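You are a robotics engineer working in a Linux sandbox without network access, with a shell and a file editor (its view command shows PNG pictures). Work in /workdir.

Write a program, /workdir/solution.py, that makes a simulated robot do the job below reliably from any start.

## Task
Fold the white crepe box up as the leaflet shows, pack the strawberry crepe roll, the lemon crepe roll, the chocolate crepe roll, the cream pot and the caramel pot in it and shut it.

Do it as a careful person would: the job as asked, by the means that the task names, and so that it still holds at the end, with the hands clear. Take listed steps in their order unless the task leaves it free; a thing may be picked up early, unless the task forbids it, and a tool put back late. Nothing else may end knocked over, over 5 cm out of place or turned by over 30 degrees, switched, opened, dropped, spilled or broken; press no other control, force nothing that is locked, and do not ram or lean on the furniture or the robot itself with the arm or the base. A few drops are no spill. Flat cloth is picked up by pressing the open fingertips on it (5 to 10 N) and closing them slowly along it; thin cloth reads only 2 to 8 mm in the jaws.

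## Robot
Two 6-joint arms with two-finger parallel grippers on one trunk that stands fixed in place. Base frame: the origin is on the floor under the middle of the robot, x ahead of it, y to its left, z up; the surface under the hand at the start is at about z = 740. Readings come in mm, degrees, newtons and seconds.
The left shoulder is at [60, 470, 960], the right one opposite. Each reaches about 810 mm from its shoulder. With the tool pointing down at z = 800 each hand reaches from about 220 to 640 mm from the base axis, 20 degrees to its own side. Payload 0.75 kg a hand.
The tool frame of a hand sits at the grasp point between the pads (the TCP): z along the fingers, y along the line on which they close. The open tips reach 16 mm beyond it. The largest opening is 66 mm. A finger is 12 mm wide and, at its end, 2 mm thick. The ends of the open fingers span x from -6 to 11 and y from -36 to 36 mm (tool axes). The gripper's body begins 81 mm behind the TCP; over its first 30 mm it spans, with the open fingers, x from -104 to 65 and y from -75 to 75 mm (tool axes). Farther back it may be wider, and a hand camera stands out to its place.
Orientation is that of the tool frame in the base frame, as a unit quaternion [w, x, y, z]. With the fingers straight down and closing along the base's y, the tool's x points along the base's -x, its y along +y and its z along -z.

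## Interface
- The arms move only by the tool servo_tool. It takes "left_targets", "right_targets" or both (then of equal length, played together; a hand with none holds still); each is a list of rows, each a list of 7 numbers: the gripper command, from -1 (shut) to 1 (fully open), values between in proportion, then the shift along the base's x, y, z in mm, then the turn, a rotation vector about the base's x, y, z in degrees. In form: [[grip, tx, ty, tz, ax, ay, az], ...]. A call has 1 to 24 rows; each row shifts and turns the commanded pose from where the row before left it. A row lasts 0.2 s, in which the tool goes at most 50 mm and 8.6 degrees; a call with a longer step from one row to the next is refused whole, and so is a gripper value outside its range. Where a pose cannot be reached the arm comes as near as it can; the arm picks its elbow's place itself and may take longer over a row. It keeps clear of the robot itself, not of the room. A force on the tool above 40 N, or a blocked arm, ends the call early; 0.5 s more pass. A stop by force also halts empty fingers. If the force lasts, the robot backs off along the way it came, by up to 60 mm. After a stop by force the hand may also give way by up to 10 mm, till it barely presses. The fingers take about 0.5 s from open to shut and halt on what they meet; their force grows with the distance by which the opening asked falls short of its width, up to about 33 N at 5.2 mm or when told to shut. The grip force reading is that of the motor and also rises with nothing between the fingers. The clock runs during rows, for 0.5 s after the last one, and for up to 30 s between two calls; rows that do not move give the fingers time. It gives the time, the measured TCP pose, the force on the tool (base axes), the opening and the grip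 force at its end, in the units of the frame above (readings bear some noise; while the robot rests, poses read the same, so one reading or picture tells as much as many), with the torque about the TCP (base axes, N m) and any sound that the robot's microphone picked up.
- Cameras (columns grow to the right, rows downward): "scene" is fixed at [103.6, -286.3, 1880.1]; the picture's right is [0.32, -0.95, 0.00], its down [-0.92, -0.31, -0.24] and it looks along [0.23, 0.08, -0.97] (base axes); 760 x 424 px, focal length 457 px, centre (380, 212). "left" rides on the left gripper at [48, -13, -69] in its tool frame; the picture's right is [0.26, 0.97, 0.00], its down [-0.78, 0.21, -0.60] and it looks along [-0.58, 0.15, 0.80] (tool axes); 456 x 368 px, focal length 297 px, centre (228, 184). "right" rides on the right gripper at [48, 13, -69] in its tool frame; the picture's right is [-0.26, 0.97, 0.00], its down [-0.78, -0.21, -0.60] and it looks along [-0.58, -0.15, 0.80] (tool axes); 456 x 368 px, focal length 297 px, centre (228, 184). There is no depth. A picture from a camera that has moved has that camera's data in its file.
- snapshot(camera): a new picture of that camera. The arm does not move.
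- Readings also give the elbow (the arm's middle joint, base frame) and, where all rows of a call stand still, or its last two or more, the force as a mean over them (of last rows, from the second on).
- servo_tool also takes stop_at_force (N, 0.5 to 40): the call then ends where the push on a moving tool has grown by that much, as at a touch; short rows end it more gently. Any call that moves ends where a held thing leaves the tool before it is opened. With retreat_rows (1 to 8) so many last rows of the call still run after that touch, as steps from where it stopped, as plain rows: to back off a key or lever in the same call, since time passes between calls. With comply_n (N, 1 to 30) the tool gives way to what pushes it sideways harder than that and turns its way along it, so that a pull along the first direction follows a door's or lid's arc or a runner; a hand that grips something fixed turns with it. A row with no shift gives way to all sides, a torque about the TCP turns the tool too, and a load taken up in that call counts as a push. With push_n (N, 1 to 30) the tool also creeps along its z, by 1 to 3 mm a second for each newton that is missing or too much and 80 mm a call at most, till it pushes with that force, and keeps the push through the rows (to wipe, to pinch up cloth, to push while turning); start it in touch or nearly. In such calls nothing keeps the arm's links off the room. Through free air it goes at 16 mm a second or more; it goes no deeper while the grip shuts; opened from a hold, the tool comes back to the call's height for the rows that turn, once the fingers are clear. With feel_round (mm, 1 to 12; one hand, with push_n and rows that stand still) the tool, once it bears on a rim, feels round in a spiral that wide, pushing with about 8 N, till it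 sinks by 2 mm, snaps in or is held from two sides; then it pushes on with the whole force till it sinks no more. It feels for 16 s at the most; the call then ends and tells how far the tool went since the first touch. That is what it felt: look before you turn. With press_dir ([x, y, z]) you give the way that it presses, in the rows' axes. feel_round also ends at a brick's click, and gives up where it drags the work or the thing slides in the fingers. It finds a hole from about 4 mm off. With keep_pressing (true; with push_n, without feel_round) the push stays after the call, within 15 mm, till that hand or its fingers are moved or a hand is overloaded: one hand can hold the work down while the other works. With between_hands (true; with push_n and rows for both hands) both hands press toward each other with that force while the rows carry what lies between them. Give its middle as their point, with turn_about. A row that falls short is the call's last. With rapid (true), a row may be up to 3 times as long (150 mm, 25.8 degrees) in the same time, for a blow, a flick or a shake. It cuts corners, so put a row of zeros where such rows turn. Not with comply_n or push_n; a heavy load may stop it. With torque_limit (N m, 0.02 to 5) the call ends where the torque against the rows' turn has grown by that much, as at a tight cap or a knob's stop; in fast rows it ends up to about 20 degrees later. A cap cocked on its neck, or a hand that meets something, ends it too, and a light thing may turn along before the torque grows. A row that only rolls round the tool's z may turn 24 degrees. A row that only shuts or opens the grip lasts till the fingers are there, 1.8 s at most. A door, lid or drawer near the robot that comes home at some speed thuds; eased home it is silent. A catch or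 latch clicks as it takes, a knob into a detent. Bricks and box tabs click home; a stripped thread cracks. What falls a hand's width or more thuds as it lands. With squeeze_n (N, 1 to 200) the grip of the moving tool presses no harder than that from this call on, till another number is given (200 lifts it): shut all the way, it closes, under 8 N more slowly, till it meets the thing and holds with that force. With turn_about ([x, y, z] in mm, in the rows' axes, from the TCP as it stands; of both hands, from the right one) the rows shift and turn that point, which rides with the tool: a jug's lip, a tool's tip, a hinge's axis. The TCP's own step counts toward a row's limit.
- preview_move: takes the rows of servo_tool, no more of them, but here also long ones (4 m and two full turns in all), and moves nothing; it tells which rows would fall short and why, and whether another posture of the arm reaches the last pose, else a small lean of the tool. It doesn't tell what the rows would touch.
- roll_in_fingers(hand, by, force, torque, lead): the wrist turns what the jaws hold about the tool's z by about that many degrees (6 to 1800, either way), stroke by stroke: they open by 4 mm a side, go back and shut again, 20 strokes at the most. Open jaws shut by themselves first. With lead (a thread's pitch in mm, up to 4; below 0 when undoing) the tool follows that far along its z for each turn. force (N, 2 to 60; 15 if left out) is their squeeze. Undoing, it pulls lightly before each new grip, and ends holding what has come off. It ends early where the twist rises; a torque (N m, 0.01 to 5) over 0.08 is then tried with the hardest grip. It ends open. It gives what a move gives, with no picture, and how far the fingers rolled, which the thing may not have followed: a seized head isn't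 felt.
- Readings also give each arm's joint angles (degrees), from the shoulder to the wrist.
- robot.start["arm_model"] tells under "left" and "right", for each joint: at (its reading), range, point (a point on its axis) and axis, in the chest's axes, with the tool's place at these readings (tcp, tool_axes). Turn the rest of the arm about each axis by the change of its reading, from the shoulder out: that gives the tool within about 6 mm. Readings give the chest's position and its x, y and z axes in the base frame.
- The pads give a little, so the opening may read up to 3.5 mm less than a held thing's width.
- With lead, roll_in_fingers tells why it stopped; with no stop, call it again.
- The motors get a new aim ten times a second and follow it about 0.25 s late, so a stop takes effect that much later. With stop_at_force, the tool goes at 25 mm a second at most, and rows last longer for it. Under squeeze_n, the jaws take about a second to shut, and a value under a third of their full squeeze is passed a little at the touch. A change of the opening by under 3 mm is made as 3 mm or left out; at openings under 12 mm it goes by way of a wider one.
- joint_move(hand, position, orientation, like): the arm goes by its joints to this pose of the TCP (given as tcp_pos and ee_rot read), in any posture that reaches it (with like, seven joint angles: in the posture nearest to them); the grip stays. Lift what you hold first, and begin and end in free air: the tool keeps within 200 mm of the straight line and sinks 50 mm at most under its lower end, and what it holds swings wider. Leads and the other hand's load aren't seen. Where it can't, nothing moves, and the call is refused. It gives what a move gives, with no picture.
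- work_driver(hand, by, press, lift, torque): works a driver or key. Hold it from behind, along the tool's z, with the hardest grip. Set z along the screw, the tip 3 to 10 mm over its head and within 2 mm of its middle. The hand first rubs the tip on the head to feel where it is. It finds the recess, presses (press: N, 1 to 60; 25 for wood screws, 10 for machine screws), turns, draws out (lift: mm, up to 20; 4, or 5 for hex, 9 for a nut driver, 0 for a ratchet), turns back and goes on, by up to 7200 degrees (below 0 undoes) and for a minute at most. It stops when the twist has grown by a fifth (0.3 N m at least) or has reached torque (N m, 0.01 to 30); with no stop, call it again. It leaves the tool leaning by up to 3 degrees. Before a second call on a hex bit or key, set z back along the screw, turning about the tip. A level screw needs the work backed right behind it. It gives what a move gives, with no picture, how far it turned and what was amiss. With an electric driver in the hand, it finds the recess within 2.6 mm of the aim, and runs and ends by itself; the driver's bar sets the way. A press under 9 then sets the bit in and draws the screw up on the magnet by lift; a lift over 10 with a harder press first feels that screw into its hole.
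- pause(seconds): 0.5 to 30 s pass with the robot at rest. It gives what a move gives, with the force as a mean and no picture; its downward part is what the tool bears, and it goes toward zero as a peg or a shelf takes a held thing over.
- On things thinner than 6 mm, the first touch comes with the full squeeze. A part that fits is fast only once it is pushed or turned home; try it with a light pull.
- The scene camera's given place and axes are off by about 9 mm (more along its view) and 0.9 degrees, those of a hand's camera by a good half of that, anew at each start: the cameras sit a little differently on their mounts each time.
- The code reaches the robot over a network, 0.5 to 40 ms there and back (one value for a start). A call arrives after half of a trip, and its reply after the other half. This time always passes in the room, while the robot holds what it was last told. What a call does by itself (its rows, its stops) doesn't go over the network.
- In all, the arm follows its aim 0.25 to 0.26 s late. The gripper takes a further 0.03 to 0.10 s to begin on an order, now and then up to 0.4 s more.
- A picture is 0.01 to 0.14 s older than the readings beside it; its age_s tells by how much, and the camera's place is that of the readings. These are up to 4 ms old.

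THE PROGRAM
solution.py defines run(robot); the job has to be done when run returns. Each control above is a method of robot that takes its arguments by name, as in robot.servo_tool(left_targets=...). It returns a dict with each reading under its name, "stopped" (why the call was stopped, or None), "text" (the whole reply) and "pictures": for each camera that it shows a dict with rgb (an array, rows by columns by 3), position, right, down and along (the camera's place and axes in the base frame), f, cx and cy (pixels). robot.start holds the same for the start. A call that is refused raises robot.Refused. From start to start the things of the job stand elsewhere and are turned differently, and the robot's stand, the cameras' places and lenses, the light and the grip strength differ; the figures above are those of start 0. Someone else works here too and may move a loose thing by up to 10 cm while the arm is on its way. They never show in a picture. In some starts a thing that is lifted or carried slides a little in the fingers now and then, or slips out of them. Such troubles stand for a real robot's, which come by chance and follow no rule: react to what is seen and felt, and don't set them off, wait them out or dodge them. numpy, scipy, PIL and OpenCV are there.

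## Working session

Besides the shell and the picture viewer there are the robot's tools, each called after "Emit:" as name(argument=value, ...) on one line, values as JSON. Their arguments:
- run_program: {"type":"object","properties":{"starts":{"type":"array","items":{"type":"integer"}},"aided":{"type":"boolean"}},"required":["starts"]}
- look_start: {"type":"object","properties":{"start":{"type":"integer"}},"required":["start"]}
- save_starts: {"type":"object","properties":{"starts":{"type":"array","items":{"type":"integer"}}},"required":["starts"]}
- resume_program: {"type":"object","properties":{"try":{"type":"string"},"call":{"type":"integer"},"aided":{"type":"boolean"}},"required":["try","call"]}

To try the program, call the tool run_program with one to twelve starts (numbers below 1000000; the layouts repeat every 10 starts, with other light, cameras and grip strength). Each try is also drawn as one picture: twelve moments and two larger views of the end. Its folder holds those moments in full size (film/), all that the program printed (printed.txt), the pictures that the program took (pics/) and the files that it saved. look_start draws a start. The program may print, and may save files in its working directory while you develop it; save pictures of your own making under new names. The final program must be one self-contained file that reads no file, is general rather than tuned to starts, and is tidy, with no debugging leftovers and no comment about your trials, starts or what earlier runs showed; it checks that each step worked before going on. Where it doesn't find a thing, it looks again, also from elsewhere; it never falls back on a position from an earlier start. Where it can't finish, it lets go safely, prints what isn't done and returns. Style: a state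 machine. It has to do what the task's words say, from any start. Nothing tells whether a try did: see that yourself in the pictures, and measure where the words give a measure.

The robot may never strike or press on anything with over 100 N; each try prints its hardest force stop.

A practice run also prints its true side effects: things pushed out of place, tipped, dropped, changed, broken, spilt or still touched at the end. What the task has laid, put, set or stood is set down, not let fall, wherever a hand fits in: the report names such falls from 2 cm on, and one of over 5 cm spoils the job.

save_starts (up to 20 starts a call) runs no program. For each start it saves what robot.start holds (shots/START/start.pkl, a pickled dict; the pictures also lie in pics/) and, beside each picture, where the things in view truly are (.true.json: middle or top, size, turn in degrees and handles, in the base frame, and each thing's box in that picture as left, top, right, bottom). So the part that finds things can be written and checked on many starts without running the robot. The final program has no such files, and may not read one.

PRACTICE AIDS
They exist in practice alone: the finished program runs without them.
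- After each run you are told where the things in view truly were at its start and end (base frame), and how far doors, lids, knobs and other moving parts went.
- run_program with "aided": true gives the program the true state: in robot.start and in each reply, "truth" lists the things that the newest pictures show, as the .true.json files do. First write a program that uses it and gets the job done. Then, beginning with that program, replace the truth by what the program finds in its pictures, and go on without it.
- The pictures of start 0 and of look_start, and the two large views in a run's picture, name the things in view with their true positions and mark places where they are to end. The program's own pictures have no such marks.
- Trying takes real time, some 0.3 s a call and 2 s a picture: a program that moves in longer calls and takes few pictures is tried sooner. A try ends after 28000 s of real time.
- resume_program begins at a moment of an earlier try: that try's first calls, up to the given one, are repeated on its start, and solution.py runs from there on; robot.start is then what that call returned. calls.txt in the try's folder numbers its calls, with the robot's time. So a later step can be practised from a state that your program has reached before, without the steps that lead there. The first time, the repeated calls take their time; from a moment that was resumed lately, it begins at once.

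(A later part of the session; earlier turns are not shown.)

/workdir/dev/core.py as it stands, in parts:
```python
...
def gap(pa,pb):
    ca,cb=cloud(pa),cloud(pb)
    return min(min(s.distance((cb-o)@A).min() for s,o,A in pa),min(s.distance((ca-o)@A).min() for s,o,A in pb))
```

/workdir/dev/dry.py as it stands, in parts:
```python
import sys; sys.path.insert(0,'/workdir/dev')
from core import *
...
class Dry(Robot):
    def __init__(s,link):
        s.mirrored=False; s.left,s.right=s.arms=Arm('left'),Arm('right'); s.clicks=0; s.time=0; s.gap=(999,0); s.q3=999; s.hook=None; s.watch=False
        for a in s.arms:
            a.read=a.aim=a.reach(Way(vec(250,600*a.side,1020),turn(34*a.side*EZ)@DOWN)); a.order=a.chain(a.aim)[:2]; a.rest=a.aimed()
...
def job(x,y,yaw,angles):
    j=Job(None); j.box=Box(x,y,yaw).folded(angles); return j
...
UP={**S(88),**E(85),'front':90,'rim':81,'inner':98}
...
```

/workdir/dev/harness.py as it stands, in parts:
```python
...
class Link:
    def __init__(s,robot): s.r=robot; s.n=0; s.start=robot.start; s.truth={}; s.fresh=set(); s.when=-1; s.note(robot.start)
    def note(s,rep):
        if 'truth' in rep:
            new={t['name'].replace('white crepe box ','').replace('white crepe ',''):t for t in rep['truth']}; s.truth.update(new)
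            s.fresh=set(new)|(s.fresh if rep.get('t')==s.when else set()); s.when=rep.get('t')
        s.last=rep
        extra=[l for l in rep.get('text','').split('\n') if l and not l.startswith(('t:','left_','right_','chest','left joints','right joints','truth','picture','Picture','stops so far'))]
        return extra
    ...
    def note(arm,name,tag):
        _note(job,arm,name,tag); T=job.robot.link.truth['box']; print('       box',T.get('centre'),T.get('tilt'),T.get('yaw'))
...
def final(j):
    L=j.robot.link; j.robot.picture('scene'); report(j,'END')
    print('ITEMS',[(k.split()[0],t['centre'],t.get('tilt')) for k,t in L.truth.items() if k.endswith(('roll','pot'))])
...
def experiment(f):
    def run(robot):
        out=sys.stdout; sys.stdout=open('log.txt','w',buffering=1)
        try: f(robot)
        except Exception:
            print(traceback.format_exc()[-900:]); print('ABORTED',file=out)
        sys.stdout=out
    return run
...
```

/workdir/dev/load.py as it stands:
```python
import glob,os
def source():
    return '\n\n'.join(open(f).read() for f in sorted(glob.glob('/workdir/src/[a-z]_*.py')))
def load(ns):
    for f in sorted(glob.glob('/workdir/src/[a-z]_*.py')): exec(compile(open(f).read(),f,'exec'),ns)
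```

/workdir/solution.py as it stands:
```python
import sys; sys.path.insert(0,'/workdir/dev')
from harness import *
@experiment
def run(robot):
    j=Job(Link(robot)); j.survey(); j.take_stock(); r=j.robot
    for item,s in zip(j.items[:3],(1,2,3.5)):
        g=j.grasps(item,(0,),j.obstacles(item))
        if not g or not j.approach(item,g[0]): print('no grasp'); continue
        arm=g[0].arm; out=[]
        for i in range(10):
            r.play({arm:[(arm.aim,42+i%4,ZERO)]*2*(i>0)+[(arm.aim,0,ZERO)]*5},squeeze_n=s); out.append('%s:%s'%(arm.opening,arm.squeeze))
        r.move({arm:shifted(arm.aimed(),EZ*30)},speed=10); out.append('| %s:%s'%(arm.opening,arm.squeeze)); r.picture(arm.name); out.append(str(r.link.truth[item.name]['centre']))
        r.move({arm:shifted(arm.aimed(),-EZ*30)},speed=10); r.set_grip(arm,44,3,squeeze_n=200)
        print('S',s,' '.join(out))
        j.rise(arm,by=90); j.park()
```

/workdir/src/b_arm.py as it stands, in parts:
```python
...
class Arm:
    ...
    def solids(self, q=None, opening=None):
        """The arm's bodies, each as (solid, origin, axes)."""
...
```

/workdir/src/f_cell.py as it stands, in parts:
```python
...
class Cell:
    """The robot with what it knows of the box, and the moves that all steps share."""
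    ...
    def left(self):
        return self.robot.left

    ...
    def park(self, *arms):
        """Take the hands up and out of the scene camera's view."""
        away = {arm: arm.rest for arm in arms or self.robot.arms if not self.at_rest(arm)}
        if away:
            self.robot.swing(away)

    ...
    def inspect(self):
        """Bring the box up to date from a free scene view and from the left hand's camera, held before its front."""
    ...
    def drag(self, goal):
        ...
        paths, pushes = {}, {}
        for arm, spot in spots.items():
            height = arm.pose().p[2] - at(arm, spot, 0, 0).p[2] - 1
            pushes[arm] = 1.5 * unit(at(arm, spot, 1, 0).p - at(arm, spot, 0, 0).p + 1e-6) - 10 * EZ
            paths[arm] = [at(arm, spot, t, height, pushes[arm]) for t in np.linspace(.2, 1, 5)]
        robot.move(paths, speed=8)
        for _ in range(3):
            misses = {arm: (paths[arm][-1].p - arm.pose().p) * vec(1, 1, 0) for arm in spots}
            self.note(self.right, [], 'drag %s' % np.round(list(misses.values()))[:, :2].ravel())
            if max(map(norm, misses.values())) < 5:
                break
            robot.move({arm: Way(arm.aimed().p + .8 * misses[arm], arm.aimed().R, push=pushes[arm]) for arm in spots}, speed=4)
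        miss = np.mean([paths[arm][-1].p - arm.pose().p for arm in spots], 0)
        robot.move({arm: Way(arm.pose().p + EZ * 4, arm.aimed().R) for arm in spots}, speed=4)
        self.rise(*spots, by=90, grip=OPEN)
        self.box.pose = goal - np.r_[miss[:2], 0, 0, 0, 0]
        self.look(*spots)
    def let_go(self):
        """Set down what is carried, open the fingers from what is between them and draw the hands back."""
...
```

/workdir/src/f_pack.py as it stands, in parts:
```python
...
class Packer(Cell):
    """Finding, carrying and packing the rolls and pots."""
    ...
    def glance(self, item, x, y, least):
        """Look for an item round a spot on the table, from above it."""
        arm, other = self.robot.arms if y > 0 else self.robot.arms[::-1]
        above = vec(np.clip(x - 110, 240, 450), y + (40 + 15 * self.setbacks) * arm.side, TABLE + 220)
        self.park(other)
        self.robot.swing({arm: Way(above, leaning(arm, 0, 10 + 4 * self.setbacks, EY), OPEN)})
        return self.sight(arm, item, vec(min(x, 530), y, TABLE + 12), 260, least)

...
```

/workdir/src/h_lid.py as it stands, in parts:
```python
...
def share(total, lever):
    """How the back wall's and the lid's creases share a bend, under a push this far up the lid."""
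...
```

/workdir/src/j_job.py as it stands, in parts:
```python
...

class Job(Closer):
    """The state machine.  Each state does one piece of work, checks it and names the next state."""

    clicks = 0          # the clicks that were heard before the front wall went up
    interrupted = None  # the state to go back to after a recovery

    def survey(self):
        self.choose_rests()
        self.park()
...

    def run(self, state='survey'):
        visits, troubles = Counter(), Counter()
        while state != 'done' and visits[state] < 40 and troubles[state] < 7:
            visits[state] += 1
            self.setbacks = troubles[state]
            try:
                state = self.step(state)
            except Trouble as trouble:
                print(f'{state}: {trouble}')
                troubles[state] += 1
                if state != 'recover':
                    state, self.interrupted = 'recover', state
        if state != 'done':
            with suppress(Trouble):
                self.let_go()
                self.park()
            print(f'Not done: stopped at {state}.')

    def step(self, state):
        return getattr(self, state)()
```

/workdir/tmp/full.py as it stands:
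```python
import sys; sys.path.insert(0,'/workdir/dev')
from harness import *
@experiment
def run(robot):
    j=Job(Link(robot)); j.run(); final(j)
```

```bash
cd /workdir; python3 - <<'E'
def sub(p,*pairs):
    p='src/'+p; s=open(p).read()
    for a,b in zip(pairs[::2],pairs[1::2]):
        assert s.count(a)==1,(p,a,s.count(a)); s=s.replace(a,b)
    open(p,'w').write(s)
s=open('src/j_job.py').read()
tail=s[s.index("    def run(self"):]
sub('j_job.py',"""class Job(Closer):""","""STATES = {'survey': 'find the flat box',
          'make_room': 'clear the table round it',
          'far_side': 'raise the far side wall',
          'near_side': 'raise the near side wall',
          'inner_wall': 'crease the inner wall',
          'ears': 'turn the four ears in',
          'front_wall': 'raise the front wall and latch the inner wall over the ears',
          'lid_edges': "fold the lid's wings and flap",
          'packing': 'pack the three rolls and the two pots',
          'lid_up': 'raise the lid',
          'lid_over': 'shut the lid and tuck its flap in'}


class Job(Closer):""",tail,'''    def give_up(self, state):
        with suppress(Trouble):
            self.let_go()
            self.park()
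        first = list(STATES).index(self.interrupted if state == 'recover' else state)
        print('Not done:', '; '.join(list(STATES.values())[first:]) + '.')

    def run(self, state='survey'):
        visits, troubles = Counter(), Counter()
        while state != 'done':
            if visits[state] >= 40 or troubles[state] >= 7:
                return self.give_up(state)
            visits[state] += 1
            self.setbacks = troubles[state]
            try:
                state = self.step(state)
            except (Trouble, self.robot.link.Refused) as trouble:
                print(f'Setback in {state}: {trouble}')
                troubles[state] += 1
                if state != 'recover':
                    state, self.interrupted = 'recover', state
        print('The box is folded, packed and shut.')

    def step(self, state):  # dev
        return getattr(self, state)()  # dev
''')
s=open('dev/harness.py').read()
s=s.replace("def __init__(s,robot): s.r=robot;","def __init__(s,robot): s.Refused=robot.Refused; s.r=robot;")
open('dev/harness.py','w').write(s)
E
cat > dev/build.py <<'E'
import sys,re,dis,builtins,types; sys.path.insert(0,'/workdir/dev')
import load
lines=[l for l in load.source().split('\n') if not l.endswith('# dev') and not l.strip().startswith('self.note(')]
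s='\n'.join(lines).replace('self.step(state)','getattr(self, state)()')
s=s.replace("def run(self, state='survey'):\n        visits, troubles = Counter(), Counter()","def run(self):\n        state, visits, troubles = 'survey', Counter(), Counter()")
s=re.sub(r'\n{4,}','\n\n\n',s.rstrip()+'\n\n\ndef run(robot):\n    Job(robot).run()\n')
open('/workdir/tmp/final.py','w').write(s)
ns={}; code=compile(s,'final','exec'); exec(code,ns)
def walk(c):
    yield c
    for k in c.co_consts:
        if isinstance(k,types.CodeType): yield from walk(k)
for c in walk(code):
    for i in dis.get_instructions(c):
        if i.opname=='LOAD_GLOBAL' and i.argval not in ns and not hasattr(builtins,i.argval): print('UNDEFINED',i.argval,c.co_name)
names=set(re.findall(r'def (\w+)',s))|{k for k in ns if not k.startswith('__')}
print('unused:',[n for n in names if len(re.findall(r'\b%s\b'%n,s))<2 and not n.startswith('__')])
print(len(s.split('\n')),'lines; longest',max(map(len,s.split('\n'))),'; over 130:',sum(len(l)>130 for l in s.split('\n')))
E
python3 dev/build.py; cat > tmp/d3.py <<'E'
import sys; sys.path.insert(0,'/workdir/dev')
from dry import *
Cell.view=lambda s,c:None; Cell.update=lambda s,v:None; Packer.sight=lambda s,*a:None
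for sb in range(7):
    bad=[]
    for x,y in product(range(280,521,40),range(-120,241,60)):
        j=job(x,y,0,{}); j.setbacks=sb
        try: j.inspect()
        except Trouble as e: bad.append((x,y))
    for x,y in product(range(240,721,60),range(-660,661,110)):
        j=job(400,0,0,{}); j.setbacks=sb
        try: j.glance(None,x,y,.2)
        except Trouble as e: bad.append(('g',x,y))
    print(sb,bad)
for n,al in ((('wing',NEAR),-30),(('wing',FAR),20),('flap',0)):
    for a in range(30,88,3):
        j=job(400,-9,0,{**UP,n:a}); j.hem(j.right,n,al,125 if n=='flap' else 170)
# clearance of the inspecting hand from a raised lid
for tot in (0,60,90,120,140,160):
    j=job(400,-9,0,{**W,**share(tot,60)}); j.park=lambda *a:None; j.inspect(); print(tot,round(gap(j.left.solids(),j.box.solids())),end='; ')
E
python3 tmp/d3.py; python3 dev/dry.py
```

```text
unused: []
2135 lines; longest 135 ; over 130: 2
0 []
1 []
2 []
3 []
4 []
5 []
6 [('g', 600, -660), ('g', 600, 660), ('g', 660, -660), ('g', 660, 660), ('g', 720, -660), ('g', 720, 660)]
0 112; 60 112; 90 112; 120 112; 140 67; 160 72; sF pinch t=25 gap (999, 0) q3 74 
sF pinch2 t=21 gap (999, 0) q3 78 
sF crease t=40 gap (999, 0) q3 77 
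sN pinch t=24 gap (999, 0) q3 86 
sN crease t=40 gap (999, 0) q3 74 
inner pinch t=23 gap (999, 0) q3 90 
inner crease t=21 gap (999, 0) q3 82 
ears -1 t=27 gap (3, 'fold_ears') q3 98 
ears 1 t=27 gap (18, 'fold_ears') q3 52 
hooked t=63 gap (13, 'bear_down') q3 48 
drag t=16 gap (999, 0) q3 77 
drag2 t=12 gap (999, 0) q3 92 
front t=75 gap (13, 'bear_down') q3 53 
('wing', -1) pinch t=18 gap (999, 0) q3 122 
('wing', -1) hem t=23 gap (999, 0) q3 89 
('wing', 1) pinch t=18 gap (999, 0) q3 77 
('wing', 1) hem t=23 gap (999, 0) q3 83 
flap pinch t=16 gap (999, 0) q3 119 
flap hem t=19 gap (999, 0) q3 102 
lift t=30 gap (96, 'lift_lid') q3 73 
shut t=61 gap (69, 'tuck_flap') q3 72 
reshut t=57 gap (69, 'tuck_flap') q3 72 
```

```bash
cd /workdir; cp tmp/full.py solution.py
```

```text
(no output)
```

Emit:
run_program(starts=[30,24,36,41,42,43,44,45,46,47,48,49], aided=true)

```text
start 30: the program ran to its end; ended at 1221 s after 819 calls; force stops 0; side effects: none; picture: runs/119_start30/film.png
truly, at the start (base frame, mm): white crepe box middle [397.0, 154.0, 741.0], turned 178.0 degrees; strawberry crepe roll middle [451.0, 466.0, 750.0], turned -32.0 degrees; white crepe box inside top [397.0, 152.0, 743.0], turned 178.0 degrees; lemon crepe roll middle [654.0, 356.0, 750.0], turned -144.0 degrees; chocolate crepe roll middle [624.0, -430.0, 750.0], turned -144.0 degrees; cream pot middle [348.0, -395.0, 750.0], turned -99.0 degrees; caramel pot middle [328.0, -513.0, 750.0], turned -80.0 degrees; white crepe box lid flap middle [385.0, -231.0, 741.0], turned to 0.0 degrees (shut 90.0, open 0.0); white crepe box lid middle [389.0, -107.0, 741.0], turned to 0.0 degrees (shut 90.0, open 0.0); white crepe box right side middle [269.0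, 158.0, 741.0], turned to 0.0 degrees (shut 90.0, open 0.0); white crepe box right lid wing middle [271.0, -107.0, 741.0], turned to 0.0 degrees (shut 90.0, open 0.0); white crepe box back wall middle [393.0, 21.0, 741.0], turned to -0.0 degrees (shut 90.0, open 0.0); white crepe box right back ear middle [265.0, 25.0, 741.0], turned to 0.0 degrees (shut 90.0, open 0.0); white crepe box left lid wing middle [507.0, -115.0, 741.0], turned to 0.0 degrees (shut 90.0, open 0.0); white crepe box front wall middle [401.0, 287.0, 741.0], turned to -0.0 degrees (shut 90.0, open 0.0); white crepe box right front ear middle [273.0, 290.0, 741.0], turned to -0.0 degrees (shut 90.0, open 0.0)
truly, at the end (base frame, mm): white crepe box middle [404.0, -11.0, 741.0], turned 180.0 degrees; white crepe box right back ear middle [331.0, -115.0, 768.0], turned to 90.1 degrees (shut 90.0, open 0.0); white crepe box back wall middle [404.0, -119.0, 768.0], turned to 88.0 degrees (shut 90.0, open 0.0); white crepe box right lid wing middle [307.0, -15.0, 772.0], turned to 90.2 degrees (shut 90.0, open 0.0); white crepe box right side middle [302.0, -11.0, 768.0], turned to 89.3 degrees (shut 90.0, open 0.0); white crepe box lid middle [404.0, -18.0, 793.0], turned to 92.6 degrees (shut 90.0, open 0.0); white crepe box wall top middle [404.0, 92.0, 795.0], turned to 82.4 degrees (shut 90.0, open 0.0); white crepe box front wall middle [404.0, 95.0, 768.0], turned to 89.5 degrees (shut 90.0, open 0.0)
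truly, parts that move: white crepe box lid flap turns from 90 (shut) to 0 (open) degrees: 0 at the start, 0 to 121.3 on the way, 87.3 at the end; white crepe box lid turns from 90 (shut) to 0 (open) degrees: 0 at the start, -0.9 to 92.6 on the way, 92.6 at the end; white crepe box right side turns from 90 (shut) to 0 (open) degrees: 0 at the start, 0 to 143 on the way, 89.3 at the end; white crepe box right lid wing turns from 90 (shut) to 0 (open) degrees: 0 at the start, 0 to 167.5 on the way, 90.2 at the end; white crepe box back wall turns from 90 (shut) to 0 (open) degrees: -0 at the start, -2 to 90.5 on the way, 88 at the end; white crepe box right back ear turns from 90 (shut) to 0 (open) degrees: 0 at the start, -3.5 to 160.2 on the way, 90.1 at the end; white crepe box left lid wing turns from 90 (shut) to 0 (open) degrees: 0 at the start, 0 to 166 on the way, 91.7 at the end; white crepe box front wall turns from 90 (shut) to 0 (open) degrees: -0 at the start, -0.2 to 90.5 on the way, 89.5 at the end

start 24: the program ran to its end; ended at 1215 s after 823 calls; force stops 2, the hardest at 40 N; side effects: none; picture: runs/119_start24/film.png
truly, at the start (base frame, mm): white crepe box middle [465.0, 59.0, 741.0], turned -175.0 degrees; strawberry crepe roll middle [405.0, 438.0, 750.0], turned 113.0 degrees; white crepe box inside top [465.0, 57.0, 743.0], turned -175.0 degrees; lemon crepe roll middle [694.0, 336.0, 750.0], turned -178.0 degrees; chocolate crepe roll middle [404.0, -426.0, 750.0], turned -164.0 degrees; cream pot middle [303.0, -165.0, 750.0], turned -116.0 degrees; caramel pot middle [668.0, -334.0, 750.0], turned -6.0 degrees; white crepe box right lid wing middle [372.0, -216.0, 741.0], turned to 0.0 degrees (shut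 90.0, open 0.0); white crepe box right back ear middle [350.0, -85.0, 741.0], turned to 0.0 degrees (shut 90.0, open 0.0); white crepe box lid middle [490.0, -201.0, 741.0], turned to 0.0 degrees (shut 90.0, open 0.0); white crepe box back wall middle [477.0, -74.0, 741.0], turned to -0.0 degrees (shut 90.0, open 0.0); white crepe box lid flap middle [501.0, -324.0, 741.0], turned to 0.0 degrees (shut 90.0, open 0.0); white crepe box right front ear middle [325.0, 178.0, 741.0], turned to -0.0 degrees (shut 90.0, open 0.0); white crepe box right side middle [337.0, 47.0, 741.0], turned to 0.0 degrees (shut 90.0, open 0.0); white crepe box left lid wing middle [608.0, -194.0, 741.0], turned to 0.0 degrees (shut 90.0, open 0.0); white crepe box front wall middle [452.0, 191.0, 741.0], turned to -0.0 degrees (shut 90.0, open 0.0)
truly, at the end (base frame, mm): white crepe box middle [407.0, 0.0, 741.0], turned 180.0 degrees; white crepe box right back ear middle [334.0, -103.0, 768.0], turned to 89.9 degrees (shut 90.0, open 0.0); white crepe box wall top middle [407.0, 103.0, 795.0], turned to 82.9 degrees (shut 90.0, open 0.0); white crepe box right lid wing middle [310.0, -4.0, 772.0], turned to 91.5 degrees (shut 90.0, open 0.0); white crepe box right side middle [305.0, 0.0, 768.0], turned to 89.4 degrees (shut 90.0, open 0.0); white crepe box back wall middle [407.0, -108.0, 768.0], turned to 87.9 degrees (shut 90.0, open 0.0); white crepe box front wall middle [407.0, 107.0, 768.0], turned to 89.5 degrees (shut 90.0, open 0.0); white crepe box inner wall middle [407.0, 100.0, 769.0], turned to 96.3 degrees (shut 90.0, open 0.0); white crepe box lid flap middle [407.0, 95.0, 770.0], turned to 87.1 degrees (shut 90.0, open 0.0); white crepe box lid middle [407.0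, -7.0, 793.0], turned to 92.8 degrees (shut 90.0, open 0.0)
truly, parts that move: white crepe box right lid wing turns from 90 (shut) to 0 (open) degrees: 0 at the start, 0 to 165.4 on the way, 91.5 at the end; white crepe box right back ear turns from 90 (shut) to 0 (open) degrees: 0 at the start, -1 to 153.9 on the way, 89.9 at the end; white crepe box lid turns from 90 (shut) to 0 (open) degrees: 0 at the start, -0.3 to 92.8 on the way, 92.8 at the end; white crepe box back wall turns from 90 (shut) to 0 (open) degrees: -0 at the start, -1.3 to 90.5 on the way, 87.9 at the end; white crepe box lid flap turns from 90 (shut) to 0 (open) degrees: 0 at the start, 0 to 121.1 on the way, 87.1 at the end; white crepe box right front ear turns from 90 (shut) to 0 (open) degrees: -0 at the start, -7.5 to 157 on the way, 89.6 at the end; white crepe box right side turns from 90 (shut) to 0 (open) degrees: 0 at the start, 0 to 139.6 on the way, 89.4 at the end; white crepe box left lid wing turns from 90 (shut) to 0 (open) degrees: 0 at the start, 0 to 171.3 on the way, 101.1 at the end

start 36: the program ran to its end; ended at 1256 s after 861 calls; force stops 2, the hardest at 42 N; side effects: none; picture: runs/119_start36/film.png
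truly, at the start (base frame, mm): white crepe box middle [437.0, 29.0, 741.0], turned 175.0 degrees; strawberry crepe roll middle [337.0, 269.0, 750.0], turned 62.0 degrees; white crepe box inside top [437.0, 28.0, 743.0], turned 175.0 degrees; lemon crepe roll middle [552.0, 361.0, 750.0], turned 165.0 degrees; chocolate crepe roll middle [591.0, -384.0, 750.0], turned -9.0 degrees; caramel pot middle [444.0, -480.0, 750.0], turned -56.0 degrees; white crepe box right side middle [310.0, 41.0, 741.0], turned to 0.0 degrees (shut 90.0, open 0.0); white crepe box right back ear middle [298.0, -91.0, 741.0], turned to 0.0 degrees (shut 90.0, open 0.0); white crepe box right front ear middle [322.0, 173.0, 741.0], turned to -0.0 degrees (shut 90.0, open 0.0); white crepe box back wall middle [425.0, -103.0, 741.0], turned to -0.0 degrees (shut 90.0, open 0.0); white crepe box front wall middle [449.0, 162.0, 741.0], turned to -0.0 degrees (shut 90.0, open 0.0); white crepe box right lid wing middle [296.0, -224.0, 741.0], turned to 0.0 degrees (shut 90.0, open 0.0); white crepe box lid middle [414.0, -231.0, 741.0], turned to 0.0 degrees (shut 90.0, open 0.0); white crepe box wall top middle [452.0, 192.0, 741.0], turned to -0.0 degrees (shut 90.0, open 0.0); white crepe box lid flap middle [403.0, -354.0, 741.0], turned to 0.0 degrees (shut 90.0, open 0.0); white crepe box left side middle [565.0, 18.0, 741.0], turned to 0.0 degrees (shut 90.0, open 0.0)
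truly, at the end (base frame, mm): white crepe box middle [402.0, -1.0, 741.0], turned -179.0 degrees; white crepe box wall top middle [401.0, 102.0, 795.0], turned to 82.2 degrees (shut 90.0, open 0.0); white crepe box right side middle [300.0, -3.0, 768.0], turned to 89.4 degrees (shut 90.0, open 0.0); white crepe box front wall middle [401.0, 106.0, 768.0], turned to 89.5 degrees (shut 90.0, open 0.0); white crepe box right lid wing middle [306.0, -6.0, 772.0], turned to 92.4 degrees (shut 90.0, open 0.0); white crepe box inner wall middle [401.0, 98.0, 769.0], turned to 96.9 degrees (shut 90.0, open 0.0)
truly, parts that move: white crepe box right side turns from 90 (shut) to 0 (open) degrees: 0 at the start, 0 to 138.1 on the way, 89.4 at the end; white crepe box right back ear turns from 90 (shut) to 0 (open) degrees: 0 at the start, -0.9 to 158.6 on the way, 89.9 at the end; white crepe box right front ear turns from 90 (shut) to 0 (open) degrees: -0 at the start, -5.3 to 157.2 on the way, 90.8 at the end; white crepe box back wall turns from 90 (shut) to 0 (open) degrees: -0 at the start, -2.8 to 90.5 on the way, 87.8 at the end; white crepe box front wall turns from 90 (shut) to 0 (open) degrees: -0 at the start, -0.2 to 91.1 on the way, 89.5 at the end; white crepe box right lid wing turns from 90 (shut) to 0 (open) degrees: 0 at the start, 0 to 169.1 on the way, 92.4 at the end; white crepe box lid turns from 90 (shut) to 0 (open) degrees: 0 at the start, -0.1 to 93 on the way, 93 at the end; white crepe box wall top turns from 90 (shut) to 0 (open) degrees: -0 at the start, -0.4 to 84.3 on the way, 82.2 at the end

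start 41: the program ran to its end; ended at 1344 s after 898 calls; force stops 1, the hardest at 40 N; side effects: none; picture: runs/119_start41/film.png
truly, at the start (base frame, mm): white crepe box middle [487.0, -20.0, 741.0], turned -178.0 degrees; strawberry crepe roll middle [384.0, 328.0, 750.0], turned -49.0 degrees; white crepe box inside top [487.0, -22.0, 743.0], turned -178.0 degrees; lemon crepe roll middle [609.0, 349.0, 750.0], turned -95.0 degrees; chocolate crepe roll middle [735.0, -401.0, 750.0], turned 110.0 degrees; cream pot middle [339.0, -415.0, 750.0], turned -160.0 degrees; caramel pot middle [585.0, -492.0, 750.0], turned 176.0 degrees; white crepe box right front ear middle [354.0, 108.0, 741.0], turned to -0.0 degrees (shut 90.0, open 0.0); white crepe box right side middle [358.0, -25.0, 741.0], turned to 0.0 degrees (shut 90.0, open 0.0); white crepe box front wall middle [482.0, 113.0, 741.0], turned to -0.0 degrees (shut 90.0, open 0.0); white crepe box wall top middle [481.0, 143.0, 741.0], turned to -0.0 degrees (shut 90.0, open 0.0); white crepe box inner wall middle [480.0, 172.0, 741.0], turned to 0.0 degrees (shut 90.0, open 0.0); white crepe box right back ear middle [363.0, -157.0, 741.0], turned to 0.0 degrees (shut 90.0, open 0.0); white crepe box right lid wing middle [378.0, -289.0, 741.0], turned to 0.0 degrees (shut 90.0, open 0.0); white crepe box back wall middle [491.0, -153.0, 741.0], turned to -0.0 degrees (shut 90.0, open 0.0); white crepe box lid middle [496.0, -281.0, 741.0], turned to 0.0 degrees (shut 90.0, open 0.0)
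truly, at the end (base frame, mm): white crepe box middle [403.0, 2.0, 741.0], turned 180.0 degrees; white crepe box right back ear middle [331.0, -101.0, 768.0], turned to 90.1 degrees (shut 90.0, open 0.0); white crepe box wall top middle [404.0, 106.0, 795.0], turned to 85.4 degrees (shut 90.0, open 0.0); white crepe box right side middle [302.0, 2.0, 768.0], turned to 89.3 degrees (shut 90.0, open 0.0); white crepe box right lid wing middle [308.0, -1.0, 772.0], turned to 94.2 degrees (shut 90.0, open 0.0); white crepe box front wall middle [404.0, 109.0, 768.0], turned to 89.5 degrees (shut 90.0, open 0.0); white crepe box inner wall middle [404.0, 102.0, 769.0], turned to 93.8 degrees (shut 90.0, open 0.0); white crepe box lid flap middle [404.0, 97.0, 770.0], turned to 87.3 degrees (shut 90.0, open 0.0); white crepe box back wall middle [403.0, -106.0, 768.0], turned to 88.1 degrees (shut 90.0, open 0.0); white crepe box lid middle [403.0, -5.0, 793.0], turned to 92.6 degrees (shut 90.0, open 0.0)
truly, parts that move: white crepe box right front ear turns from 90 (shut) to 0 (open) degrees: -0 at the start, -11.7 to 155.2 on the way, 89.6 at the end; white crepe box right side turns from 90 (shut) to 0 (open) degrees: 0 at the start, 0 to 141.5 on the way, 89.3 at the end; white crepe box front wall turns from 90 (shut) to 0 (open) degrees: -0 at the start, -0.2 to 90.5 on the way, 89.5 at the end; white crepe box wall top turns from 90 (shut) to 0 (open) degrees: -0 at the start, -0.8 to 87 on the way, 85.4 at the end; white crepe box inner wall turns from 90 (shut) to 0 (open) degrees: 0 at the start, 0 to 129.4 on the way, 93.8 at the end; white crepe box right back ear turns from 90 (shut) to 0 (open) degrees: 0 at the start, -0.9 to 157.3 on the way, 90.1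 at the end; white crepe box right lid wing turns from 90 (shut) to 0 (open) degrees: 0 at the start, 0 to 167.5 on the way, 94.2 at the end; white crepe box back wall turns from 90 (shut) to 0 (open) degrees: -0 at the start, -1 to 90.5 on the way, 88.1 at the end

start 42: the program ran to its end; ended at 1144 s after 778 calls; force stops 4, the hardest at 42 N; side effects: none; picture: runs/119_start42/film.png
truly, at the start (base frame, mm): white crepe box middle [447.0, -49.0, 741.0], turned 2.0 degrees; strawberry crepe roll middle [435.0, 433.0, 750.0], turned -143.0 degrees; white crepe box inside top [447.0, -47.0, 743.0], turned 2.0 degrees; lemon crepe roll middle [591.0, 417.0, 750.0], turned -131.0 degrees; chocolate crepe roll middle [347.0, -393.0, 750.0], turned -29.0 degrees; cream pot middle [344.0, -538.0, 750.0], turned 166.0 degrees; caramel pot middle [474.0, -521.0, 750.0], turned -147.0 degrees; white crepe box left back ear middle [314.0, 79.0, 741.0], turned to 0.0 degrees (shut 90.0, open 0.0); white crepe box back wall middle [442.0, 85.0, 741.0], turned to -0.0 degrees (shut 90.0, open 0.0); white crepe box left lid wing middle [319.0, 212.0, 741.0], turned to 0.0 degrees (shut 90.0, open 0.0); white crepe box left front ear middle [325.0, -186.0, 741.0], turned to -0.0 degrees (shut 90.0, open 0.0); white crepe box lid middle [437.0, 213.0, 741.0], turned to 0.0 degrees (shut 90.0, open 0.0); white crepe box left side middle [319.0, -54.0, 741.0], turned to 0.0 degrees (shut 90.0, open 0.0); white crepe box wall top middle [454.0, -212.0, 741.0], turned to -0.0 degrees (shut 90.0, open 0.0); white crepe box front wall middle [453.0, -182.0, 741.0], turned to -0.0 degrees (shut 90.0, open 0.0); white crepe box inner wall middle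 [455.0, -241.0, 741.0], turned to 0.0 degrees (shut 90.0, open 0.0)
truly, at the end (base frame, mm): white crepe box middle [408.0, -7.0, 741.0], turned -1.0 degrees; strawberry crepe roll middle [455.0, 24.0, 753.0], turned 89.0 degrees; lemon crepe roll middle [402.0, 23.0, 753.0], turned -91.0 degrees; chocolate crepe roll middle [347.0, 21.0, 753.0], turned 88.0 degrees; cream pot middle [436.0, -72.0, 753.0], turned -84.0 degrees; caramel pot middle [370.0, -75.0, 753.0], turned -58.0 degrees; white crepe box left back ear middle [338.0, 98.0, 768.0], turned to 90.1 degrees (shut 90.0, open 0.0); white crepe box left side middle [307.0, -5.0, 768.0], turned to 89.4 degrees (shut 90.0, open 0.0); white crepe box left lid wing middle [311.0, -1.0, 771.0], turned to 89.5 degrees (shut 90.0, open 0.0); white crepe box wall top middle [407.0, -110.0, 795.0], turned to 86.5 degrees (shut 90.0, open 0.0); white crepe box front wall middle [407.0, -114.0, 768.0], turned to 89.5 degrees (shut 90.0, open 0.0)
truly, parts that move: white crepe box left back ear turns from 90 (shut) to 0 (open) degrees: 0 at the start, -1 to 155.8 on the way, 90.1 at the end; white crepe box back wall turns from 90 (shut) to 0 (open) degrees: -0 at the start, -0.6 to 90.5 on the way, 88.1 at the end; white crepe box left lid wing turns from 90 (shut) to 0 (open) degrees: 0 at the start, 0 to 157.8 on the way, 89.5 at the end; white crepe box left front ear turns from 90 (shut) to 0 (open) degrees: -0 at the start, -7 to 157.7 on the way, 90.7 at the end; white crepe box lid turns from 90 (shut) to 0 (open) degrees: 0 at the start, -0.1 to 93.1 on the way, 93.1 at the end; white crepe box left side turns from 90 (shut) to 0 (open) degrees: 0 at the start, 0 to 139.3 on the way, 89.4 at the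 end; white crepe box wall top turns from 90 (shut) to 0 (open) degrees: -0 at the start, -0.2 to 87.9 on the way, 86.5 at the end; white crepe box front wall turns from 90 (shut) to 0 (open) degrees: -0 at the start, -0.2 to 90.5 on the way, 89.5 at the end

start 43: the program ran to its end; ended at 1177 s after 812 calls; force stops 0; side effects: none; picture: runs/119_start43/film.png
truly, at the start (base frame, mm): white crepe box middle [446.0, 94.0, 741.0], turned -174.0 degrees; strawberry crepe roll middle [510.0, 460.0, 750.0], turned 2.0 degrees; white crepe box inside top [446.0, 93.0, 743.0], turned -174.0 degrees; lemon crepe roll middle [376.0, 347.0, 750.0], turned 18.0 degrees; chocolate crepe roll middle [641.0, -338.0, 750.0], turned 161.0 degrees; cream pot middle [482.0, -394.0, 750.0], turned 10.0 degrees; caramel pot middle [545.0, -498.0, 750.0], turned -169.0 degrees; white crepe box right lid wing middle [356.0, -181.0, 741.0], turned to 0.0 degrees (shut 90.0, open 0.0); white crepe box lid middle [473.0, -166.0, 741.0], turned to 0.0 degrees (shut 90.0, open 0.0); white crepe box right back ear middle [332.0, -51.0, 741.0], turned to 0.0 degrees (shut 90.0, open 0.0); white crepe box lid flap middle [485.0, -289.0, 741.0], turned to 0.0 degrees (shut 90.0, open 0.0); white crepe box back wall middle [460.0, -38.0, 741.0], turned to -0.0 degrees (shut 90.0, open 0.0); white crepe box right side middle [319.0, 81.0, 741.0], turned to 0.0 degrees (shut 90.0, open 0.0); white crepe box right front ear middle [305.0, 213.0, 741.0], turned to -0.0 degrees (shut 90.0, open 0.0); white crepe box left lid wing middle [591.0, -157.0, 741.0], turned to 0.0 degrees (shut 90.0, open 0.0); white crepe box front wall middle [433.0, 227.0, 741.0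], turned to -0.0 degrees (shut 90.0, open 0.0)
truly, at the end (base frame, mm): white crepe box wall top middle [398.0, 109.0, 795.0], turned to 84.1 degrees (shut 90.0, open 0.0); white crepe box front wall middle [398.0, 112.0, 768.0], turned to 89.5 degrees (shut 90.0, open 0.0); white crepe box inner wall middle [398.0, 105.0, 769.0], turned to 95.0 degrees (shut 90.0, open 0.0); white crepe box lid flap middle [398.0, 101.0, 769.0], turned to 87.1 degrees (shut 90.0, open 0.0); white crepe box right side middle [299.0, 3.0, 768.0], turned to 89.4 degrees (shut 90.0, open 0.0); white crepe box right lid wing middle [306.0, 0.0, 772.0], turned to 95.6 degrees (shut 90.0, open 0.0); white crepe box lid middle [401.0, -1.0, 793.0], turned to 92.8 degrees (shut 90.0, open 0.0)
truly, parts that move: white crepe box right lid wing turns from 90 (shut) to 0 (open) degrees: 0 at the start, 0 to 170.3 on the way, 95.6 at the end; white crepe box lid turns from 90 (shut) to 0 (open) degrees: 0 at the start, -0.2 to 92.8 on the way, 92.8 at the end; white crepe box right back ear turns from 90 (shut) to 0 (open) degrees: 0 at the start, -0.9 to 155.1 on the way, 90.2 at the end; white crepe box lid flap turns from 90 (shut) to 0 (open) degrees: 0 at the start, 0 to 127.2 on the way, 87.1 at the end; white crepe box back wall turns from 90 (shut) to 0 (open) degrees: -0 at the start, -0.6 to 90.5 on the way, 88.1 at the end; white crepe box right side turns from 90 (shut) to 0 (open) degrees: 0 at the start, 0 to 139.4 on the way, 89.4 at the end; white crepe box right front ear turns from 90 (shut) to 0 (open) degrees: -0 at the start, -7.1 to 156.2 on the way, 89.6 at the end; white crepe box left lid wing turns from 90 (shut) to 0 (open) degrees: 0 at the start, 0 to 172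 on the way, 95.9 at the end

start 44: the program ran to its end; ended at 1313 s after 880 calls; force stops 0; side effects: none; picture: runs/119_start44/film.png
truly, at the start (base frame, mm): white crepe box middle [465.0, 59.0, 741.0], turned -175.0 degrees; strawberry crepe roll middle [405.0, 438.0, 750.0], turned 113.0 degrees; white crepe box inside top [465.0, 57.0, 743.0], turned -175.0 degrees; lemon crepe roll middle [694.0, 336.0, 750.0], turned -178.0 degrees; chocolate crepe roll middle [404.0, -426.0, 750.0], turned -164.0 degrees; cream pot middle [303.0, -165.0, 750.0], turned -116.0 degrees; caramel pot middle [668.0, -334.0, 750.0], turned -6.0 degrees; white crepe box right front ear middle [325.0, 178.0, 741.0], turned to -0.0 degrees (shut 90.0, open 0.0); white crepe box front wall middle [452.0, 191.0, 741.0], turned to -0.0 degrees (shut 90.0, open 0.0); white crepe box wall top middle [449.0, 221.0, 741.0], turned to -0.0 degrees (shut 90.0, open 0.0); white crepe box inner wall middle [447.0, 250.0, 741.0], turned to 0.0 degrees (shut 90.0, open 0.0); white crepe box right side middle [337.0, 47.0, 741.0], turned to 0.0 degrees (shut 90.0, open 0.0); white crepe box right back ear middle [350.0, -85.0, 741.0], turned to 0.0 degrees (shut 90.0, open 0.0); white crepe box left front ear middle [580.0, 203.0, 741.0], turned to -0.0 degrees (shut 90.0, open 0.0); white crepe box right lid wing middle [372.0, -216.0, 741.0], turned to 0.0 degrees (shut 90.0, open 0.0); white crepe box back wall middle [477.0, -74.0, 741.0], turned to -0.0 degrees (shut 90.0, open 0.0)
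truly, at the end (base frame, mm): white crepe box middle [403.0, -4.0, 741.0], turned -180.0 degrees; white crepe box right back ear middle [330.0, -107.0, 768.0], turned to 89.8 degrees (shut 90.0, open 0.0); white crepe box wall top middle [402.0, 100.0, 795.0], turned to 85.1 degrees (shut 90.0, open 0.0); white crepe box right lid wing middle [306.0, -7.0, 772.0], turned to 90.7 degrees (shut 90.0, open 0.0); white crepe box right side middle [301.0, -4.0, 768.0], turned to 89.4 degrees (shut 90.0, open 0.0); white crepe box back wall middle [403.0, -111.0, 768.0], turned to 87.8 degrees (shut 90.0, open 0.0); white crepe box front wall middle [402.0, 103.0, 768.0], turned to 89.5 degrees (shut 90.0, open 0.0); white crepe box inner wall middle [402.0, 96.0, 769.0], turned to 94.1 degrees (shut 90.0, open 0.0); white crepe box lid flap middle [402.0, 92.0, 770.0], turned to 86.9 degrees (shut 90.0, open 0.0); white crepe box lid middle [403.0, -11.0, 793.0], turned to 92.9 degrees (shut 90.0, open 0.0)
truly, parts that move: white crepe box right front ear turns from 90 (shut) to 0 (open) degrees: -0 at the start, -1.8 to 156.3 on the way, 89.6 at the end; white crepe box front wall turns from 90 (shut) to 0 (open) degrees: -0 at the start, -0.2 to 90.5 on the way, 89.5 at the end; white crepe box wall top turns from 90 (shut) to 0 (open) degrees: -0 at the start, -0.4 to 87.9 on the way, 85.1 at the end; white crepe box inner wall turns from 90 (shut) to 0 (open) degrees: 0 at the start, 0 to 130.1 on the way, 94.1 at the end; white crepe box right side turns from 90 (shut) to 0 (open) degrees: 0 at the start, 0 to 135.7 on the way, 89.4 at the end; white crepe box right back ear turns from 90 (shut) to 0 (open) degrees: 0 at the start, -1.9 to 155.8 on the way,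 89.8 at the end; white crepe box left front ear turns from 90 (shut) to 0 (open) degrees: -0 at the start, -12.8 to 158.9 on the way, 89.6 at the end; white crepe box right lid wing turns from 90 (shut) to 0 (open) degrees: 0 at the start, 0 to 166.6 on the way, 90.7 at the end

start 45: the program ran to its end; ended at 1245 s after 849 calls; force stops 2, the hardest at 40 N; side effects: none; picture: runs/119_start45/film.png
truly, at the start (base frame, mm): white crepe box middle [403.0, 8.0, 741.0], turned 158.0 degrees; strawberry crepe roll middle [324.0, 419.0, 750.0], turned 125.0 degrees; white crepe box inside top [402.0, 6.0, 743.0], turned 158.0 degrees; lemon crepe roll middle [626.0, 372.0, 750.0], turned 5.0 degrees; chocolate crepe roll middle [392.0, -511.0, 750.0], turned 166.0 degrees; cream pot middle [566.0, -303.0, 750.0], turned -111.0 degrees; caramel pot middle [694.0, -282.0, 750.0], turned -39.0 degrees; white crepe box right front ear middle [333.0, 179.0, 741.0], turned to -0.0 degrees (shut 90.0, open 0.0); white crepe box right side middle [284.0, 56.0, 741.0], turned to 0.0 degrees (shut 90.0, open 0.0); white crepe box front wall middle [452.0, 131.0, 741.0], turned to -0.0 degrees (shut 90.0, open 0.0); white crepe box wall top middle [463.0, 159.0, 741.0], turned to -0.0 degrees (shut 90.0, open 0.0); white crepe box inner wall middle [474.0, 186.0, 741.0], turned to 0.0 degrees (shut 90.0, open 0.0); white crepe box right back ear middle [234.0, -67.0, 741.0], turned to 0.0 degrees (shut 90.0, open 0.0); white crepe box back wall middle [353.0, -116.0, 741.0], turned to -0.0 degrees (shut 90.0, open 0.0); white crepe box left front ear middle [571.0, 83.0, 741.0], turned to -0.0 degrees (shut 90.0, open 0.0); white crepe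 box left side middle [521.0, -40.0, 741.0], turned to 0.0 degrees (shut 90.0, open 0.0)
truly, at the end (base frame, mm): white crepe box wall top middle [406.0, 94.0, 795.0], turned to 81.2 degrees (shut 90.0, open 0.0); white crepe box front wall middle [406.0, 97.0, 768.0], turned to 89.5 degrees (shut 90.0, open 0.0); white crepe box inner wall middle [406.0, 90.0, 769.0], turned to 97.9 degrees (shut 90.0, open 0.0); white crepe box right side middle [304.0, -9.0, 768.0], turned to 89.5 degrees (shut 90.0, open 0.0); white crepe box right lid wing middle [308.0, -13.0, 770.0], turned to 88.4 degrees (shut 90.0, open 0.0); white crepe box lid middle [406.0, -16.0, 791.0], turned to 93.2 degrees (shut 90.0, open 0.0); white crepe box back wall middle [406.0, -117.0, 768.0], turned to 88.7 degrees (shut 90.0, open 0.0)
truly, parts that move: white crepe box right front ear turns from 90 (shut) to 0 (open) degrees: -0 at the start, -12.1 to 158.4 on the way, 90.5 at the end; white crepe box right side turns from 90 (shut) to 0 (open) degrees: 0 at the start, 0 to 141.7 on the way, 89.5 at the end; white crepe box front wall turns from 90 (shut) to 0 (open) degrees: -0 at the start, -0.2 to 90.5 on the way, 89.5 at the end; white crepe box wall top turns from 90 (shut) to 0 (open) degrees: -0 at the start, -0.4 to 86.1 on the way, 81.2 at the end; white crepe box inner wall turns from 90 (shut) to 0 (open) degrees: 0 at the start, 0 to 129.9 on the way, 97.9 at the end; white crepe box right back ear turns from 90 (shut) to 0 (open) degrees: 0 at the start, -0.9 to 155.9 on the way, 91 at the end; white crepe box back wall turns from 90 (shut) to 0 (open) degrees: -0 at the start, -2.6 to 90.5 on the way, 88.7 at the end; white crepe box left front ear turns from 90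 (shut) to 0 (open) degrees: -0 at the start, -12.2 to 160 on the way, 90.5 at the end

start 46: the program ran to its end; ended at 764 s after 495 calls; force stops 0; side effects: takeaway left side is still touched; picture: runs/119_start46/film.png
truly, at the start (base frame, mm): white crepe box middle [437.0, 29.0, 741.0], turned 175.0 degrees; strawberry crepe roll middle [337.0, 269.0, 750.0], turned 62.0 degrees; white crepe box inside top [437.0, 28.0, 743.0], turned 175.0 degrees; lemon crepe roll middle [552.0, 361.0, 750.0], turned 165.0 degrees; chocolate crepe roll middle [591.0, -384.0, 750.0], turned -9.0 degrees; cream pot middle [582.0, -525.0, 750.0], turned -39.0 degrees; caramel pot middle [444.0, -480.0, 750.0], turned -56.0 degrees; white crepe box right side middle [310.0, 41.0, 741.0], turned to 0.0 degrees (shut 90.0, open 0.0); white crepe box right front ear middle [322.0, 173.0, 741.0], turned to -0.0 degrees (shut 90.0, open 0.0); white crepe box front wall middle [449.0, 162.0, 741.0], turned to -0.0 degrees (shut 90.0, open 0.0); white crepe box right back ear middle [298.0, -91.0, 741.0], turned to 0.0 degrees (shut 90.0, open 0.0); white crepe box wall top middle [452.0, 192.0, 741.0], turned to -0.0 degrees (shut 90.0, open 0.0); white crepe box back wall middle [425.0, -103.0, 741.0], turned to -0.0 degrees (shut 90.0, open 0.0); white crepe box inner wall middle [455.0, 221.0, 741.0], turned to 0.0 degrees (shut 90.0, open 0.0); white crepe box left side middle [565.0, 18.0, 741.0], turned to 0.0 degrees (shut 90.0, open 0.0); white crepe box left front ear middle [577.0, 150.0, 741.0], turned to -0.0 degrees (shut 90.0, open 0.0)
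truly, at the end (base frame, mm): white crepe box middle [231.0, -26.0, 109.0], turned -12.0 degrees; strawberry crepe roll middle [395.0, 438.0, 750.0], turned -179.0 degrees; white crepe box inside top [230.0, -28.0, 108.0], turned -12.0 degrees; lemon crepe roll middle [415.0, 497.0, 750.0], turned -179.0 degrees; chocolate crepe roll middle [452.0, -564.0, 750.0], turned 3.0 degrees; cream pot middle [582.0, -525.0, 750.0], turned -39.0 degrees; caramel pot middle [444.0, -480.0, 750.0], turned -56.0 degrees
truly, parts that move: white crepe box right side turns from 90 (shut) to 0 (open) degrees: 0 at the start, 0 to 137.4 on the way, 89.1 at the end; white crepe box right front ear turns from 90 (shut) to 0 (open) degrees: -0 at the start, -4.3 to 158.5 on the way, 89.6 at the end; white crepe box front wall turns from 90 (shut) to 0 (open) degrees: -0 at the start, -0.2 to 90.5 on the way, 89.5 at the end; white crepe box right back ear turns from 90 (shut) to 0 (open) degrees: 0 at the start, -0.9 to 157.6 on the way, 83.4 at the end; white crepe box wall top turns from 90 (shut) to 0 (open) degrees: -0 at the start, -0.5 to 86.3 on the way, 83.5 at the end; white crepe box back wall turns from 90 (shut) to 0 (open) degrees: -0 at the start, -1.3 to 3.6 on the way, 3.6 at the end; white crepe box inner wall turns from 90 (shut) to 0 (open) degrees: 0 at the start, 0 to 126.3 on the way, 95.7 at the end; white crepe box left side turns from 90 (shut) to 0 (open) degrees: 0 at the start, 0 to 141.9 on the way, 89.1 at the end

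start 47: the program ran to its end; ended at 1269 s after 850 calls; force stops 0; side effects: none; picture: runs/119_start47/film.png
truly, at the start (base frame, mm): white crepe box middle [382.0, 119.0, 741.0], turned -178.0 degrees; strawberry crepe roll middle [369.0, 434.0, 750.0], turned 124.0 degrees; white crepe box inside top [382.0, 118.0, 743.0], turned -178.0 degrees; lemon crepe roll middle [658.0, 469.0, 750.0], turned 116.0 degrees; chocolate crepe roll middle [541.0, -427.0, 750.0], turned -160.0 degrees; cream pot middle [376.0, -387.0, 750.0], turned -77.0 degrees; caramel pot middle [307.0, -403.0, 750.0], turned -171.0 degrees; white crepe box lid middle [392.0, -142.0, 741.0], turned to 0.0 degrees (shut 90.0, open 0.0); white crepe box front wall middle [377.0, 252.0, 741.0], turned to -0.0 degrees (shut 90.0, open 0.0); white crepe box lid flap middle [397.0, -265.0, 741.0], turned to 0.0 degrees (shut 90.0, open 0.0); white crepe box right lid wing middle [274.0, -150.0, 741.0], turned to 0.0 degrees (shut 90.0, open 0.0); white crepe box wall top middle [376.0, 282.0, 741.0], turned to -0.0 degrees (shut 90.0, open 0.0); white crepe box left lid wing middle [510.0, -141.0, 741.0], turned to 0.0 degrees (shut 90.0, open 0.0); white crepe box right side middle [254.0, 114.0, 741.0], turned to 0.0 degrees (shut 90.0, open 0.0); white crepe box left side middle [510.0, 124.0, 741.0], turned to 0.0 degrees (shut 90.0, open 0.0); white crepe box inner wall middle [375.0, 312.0, 741.0], turned to 0.0 degrees (shut 90.0, open 0.0)
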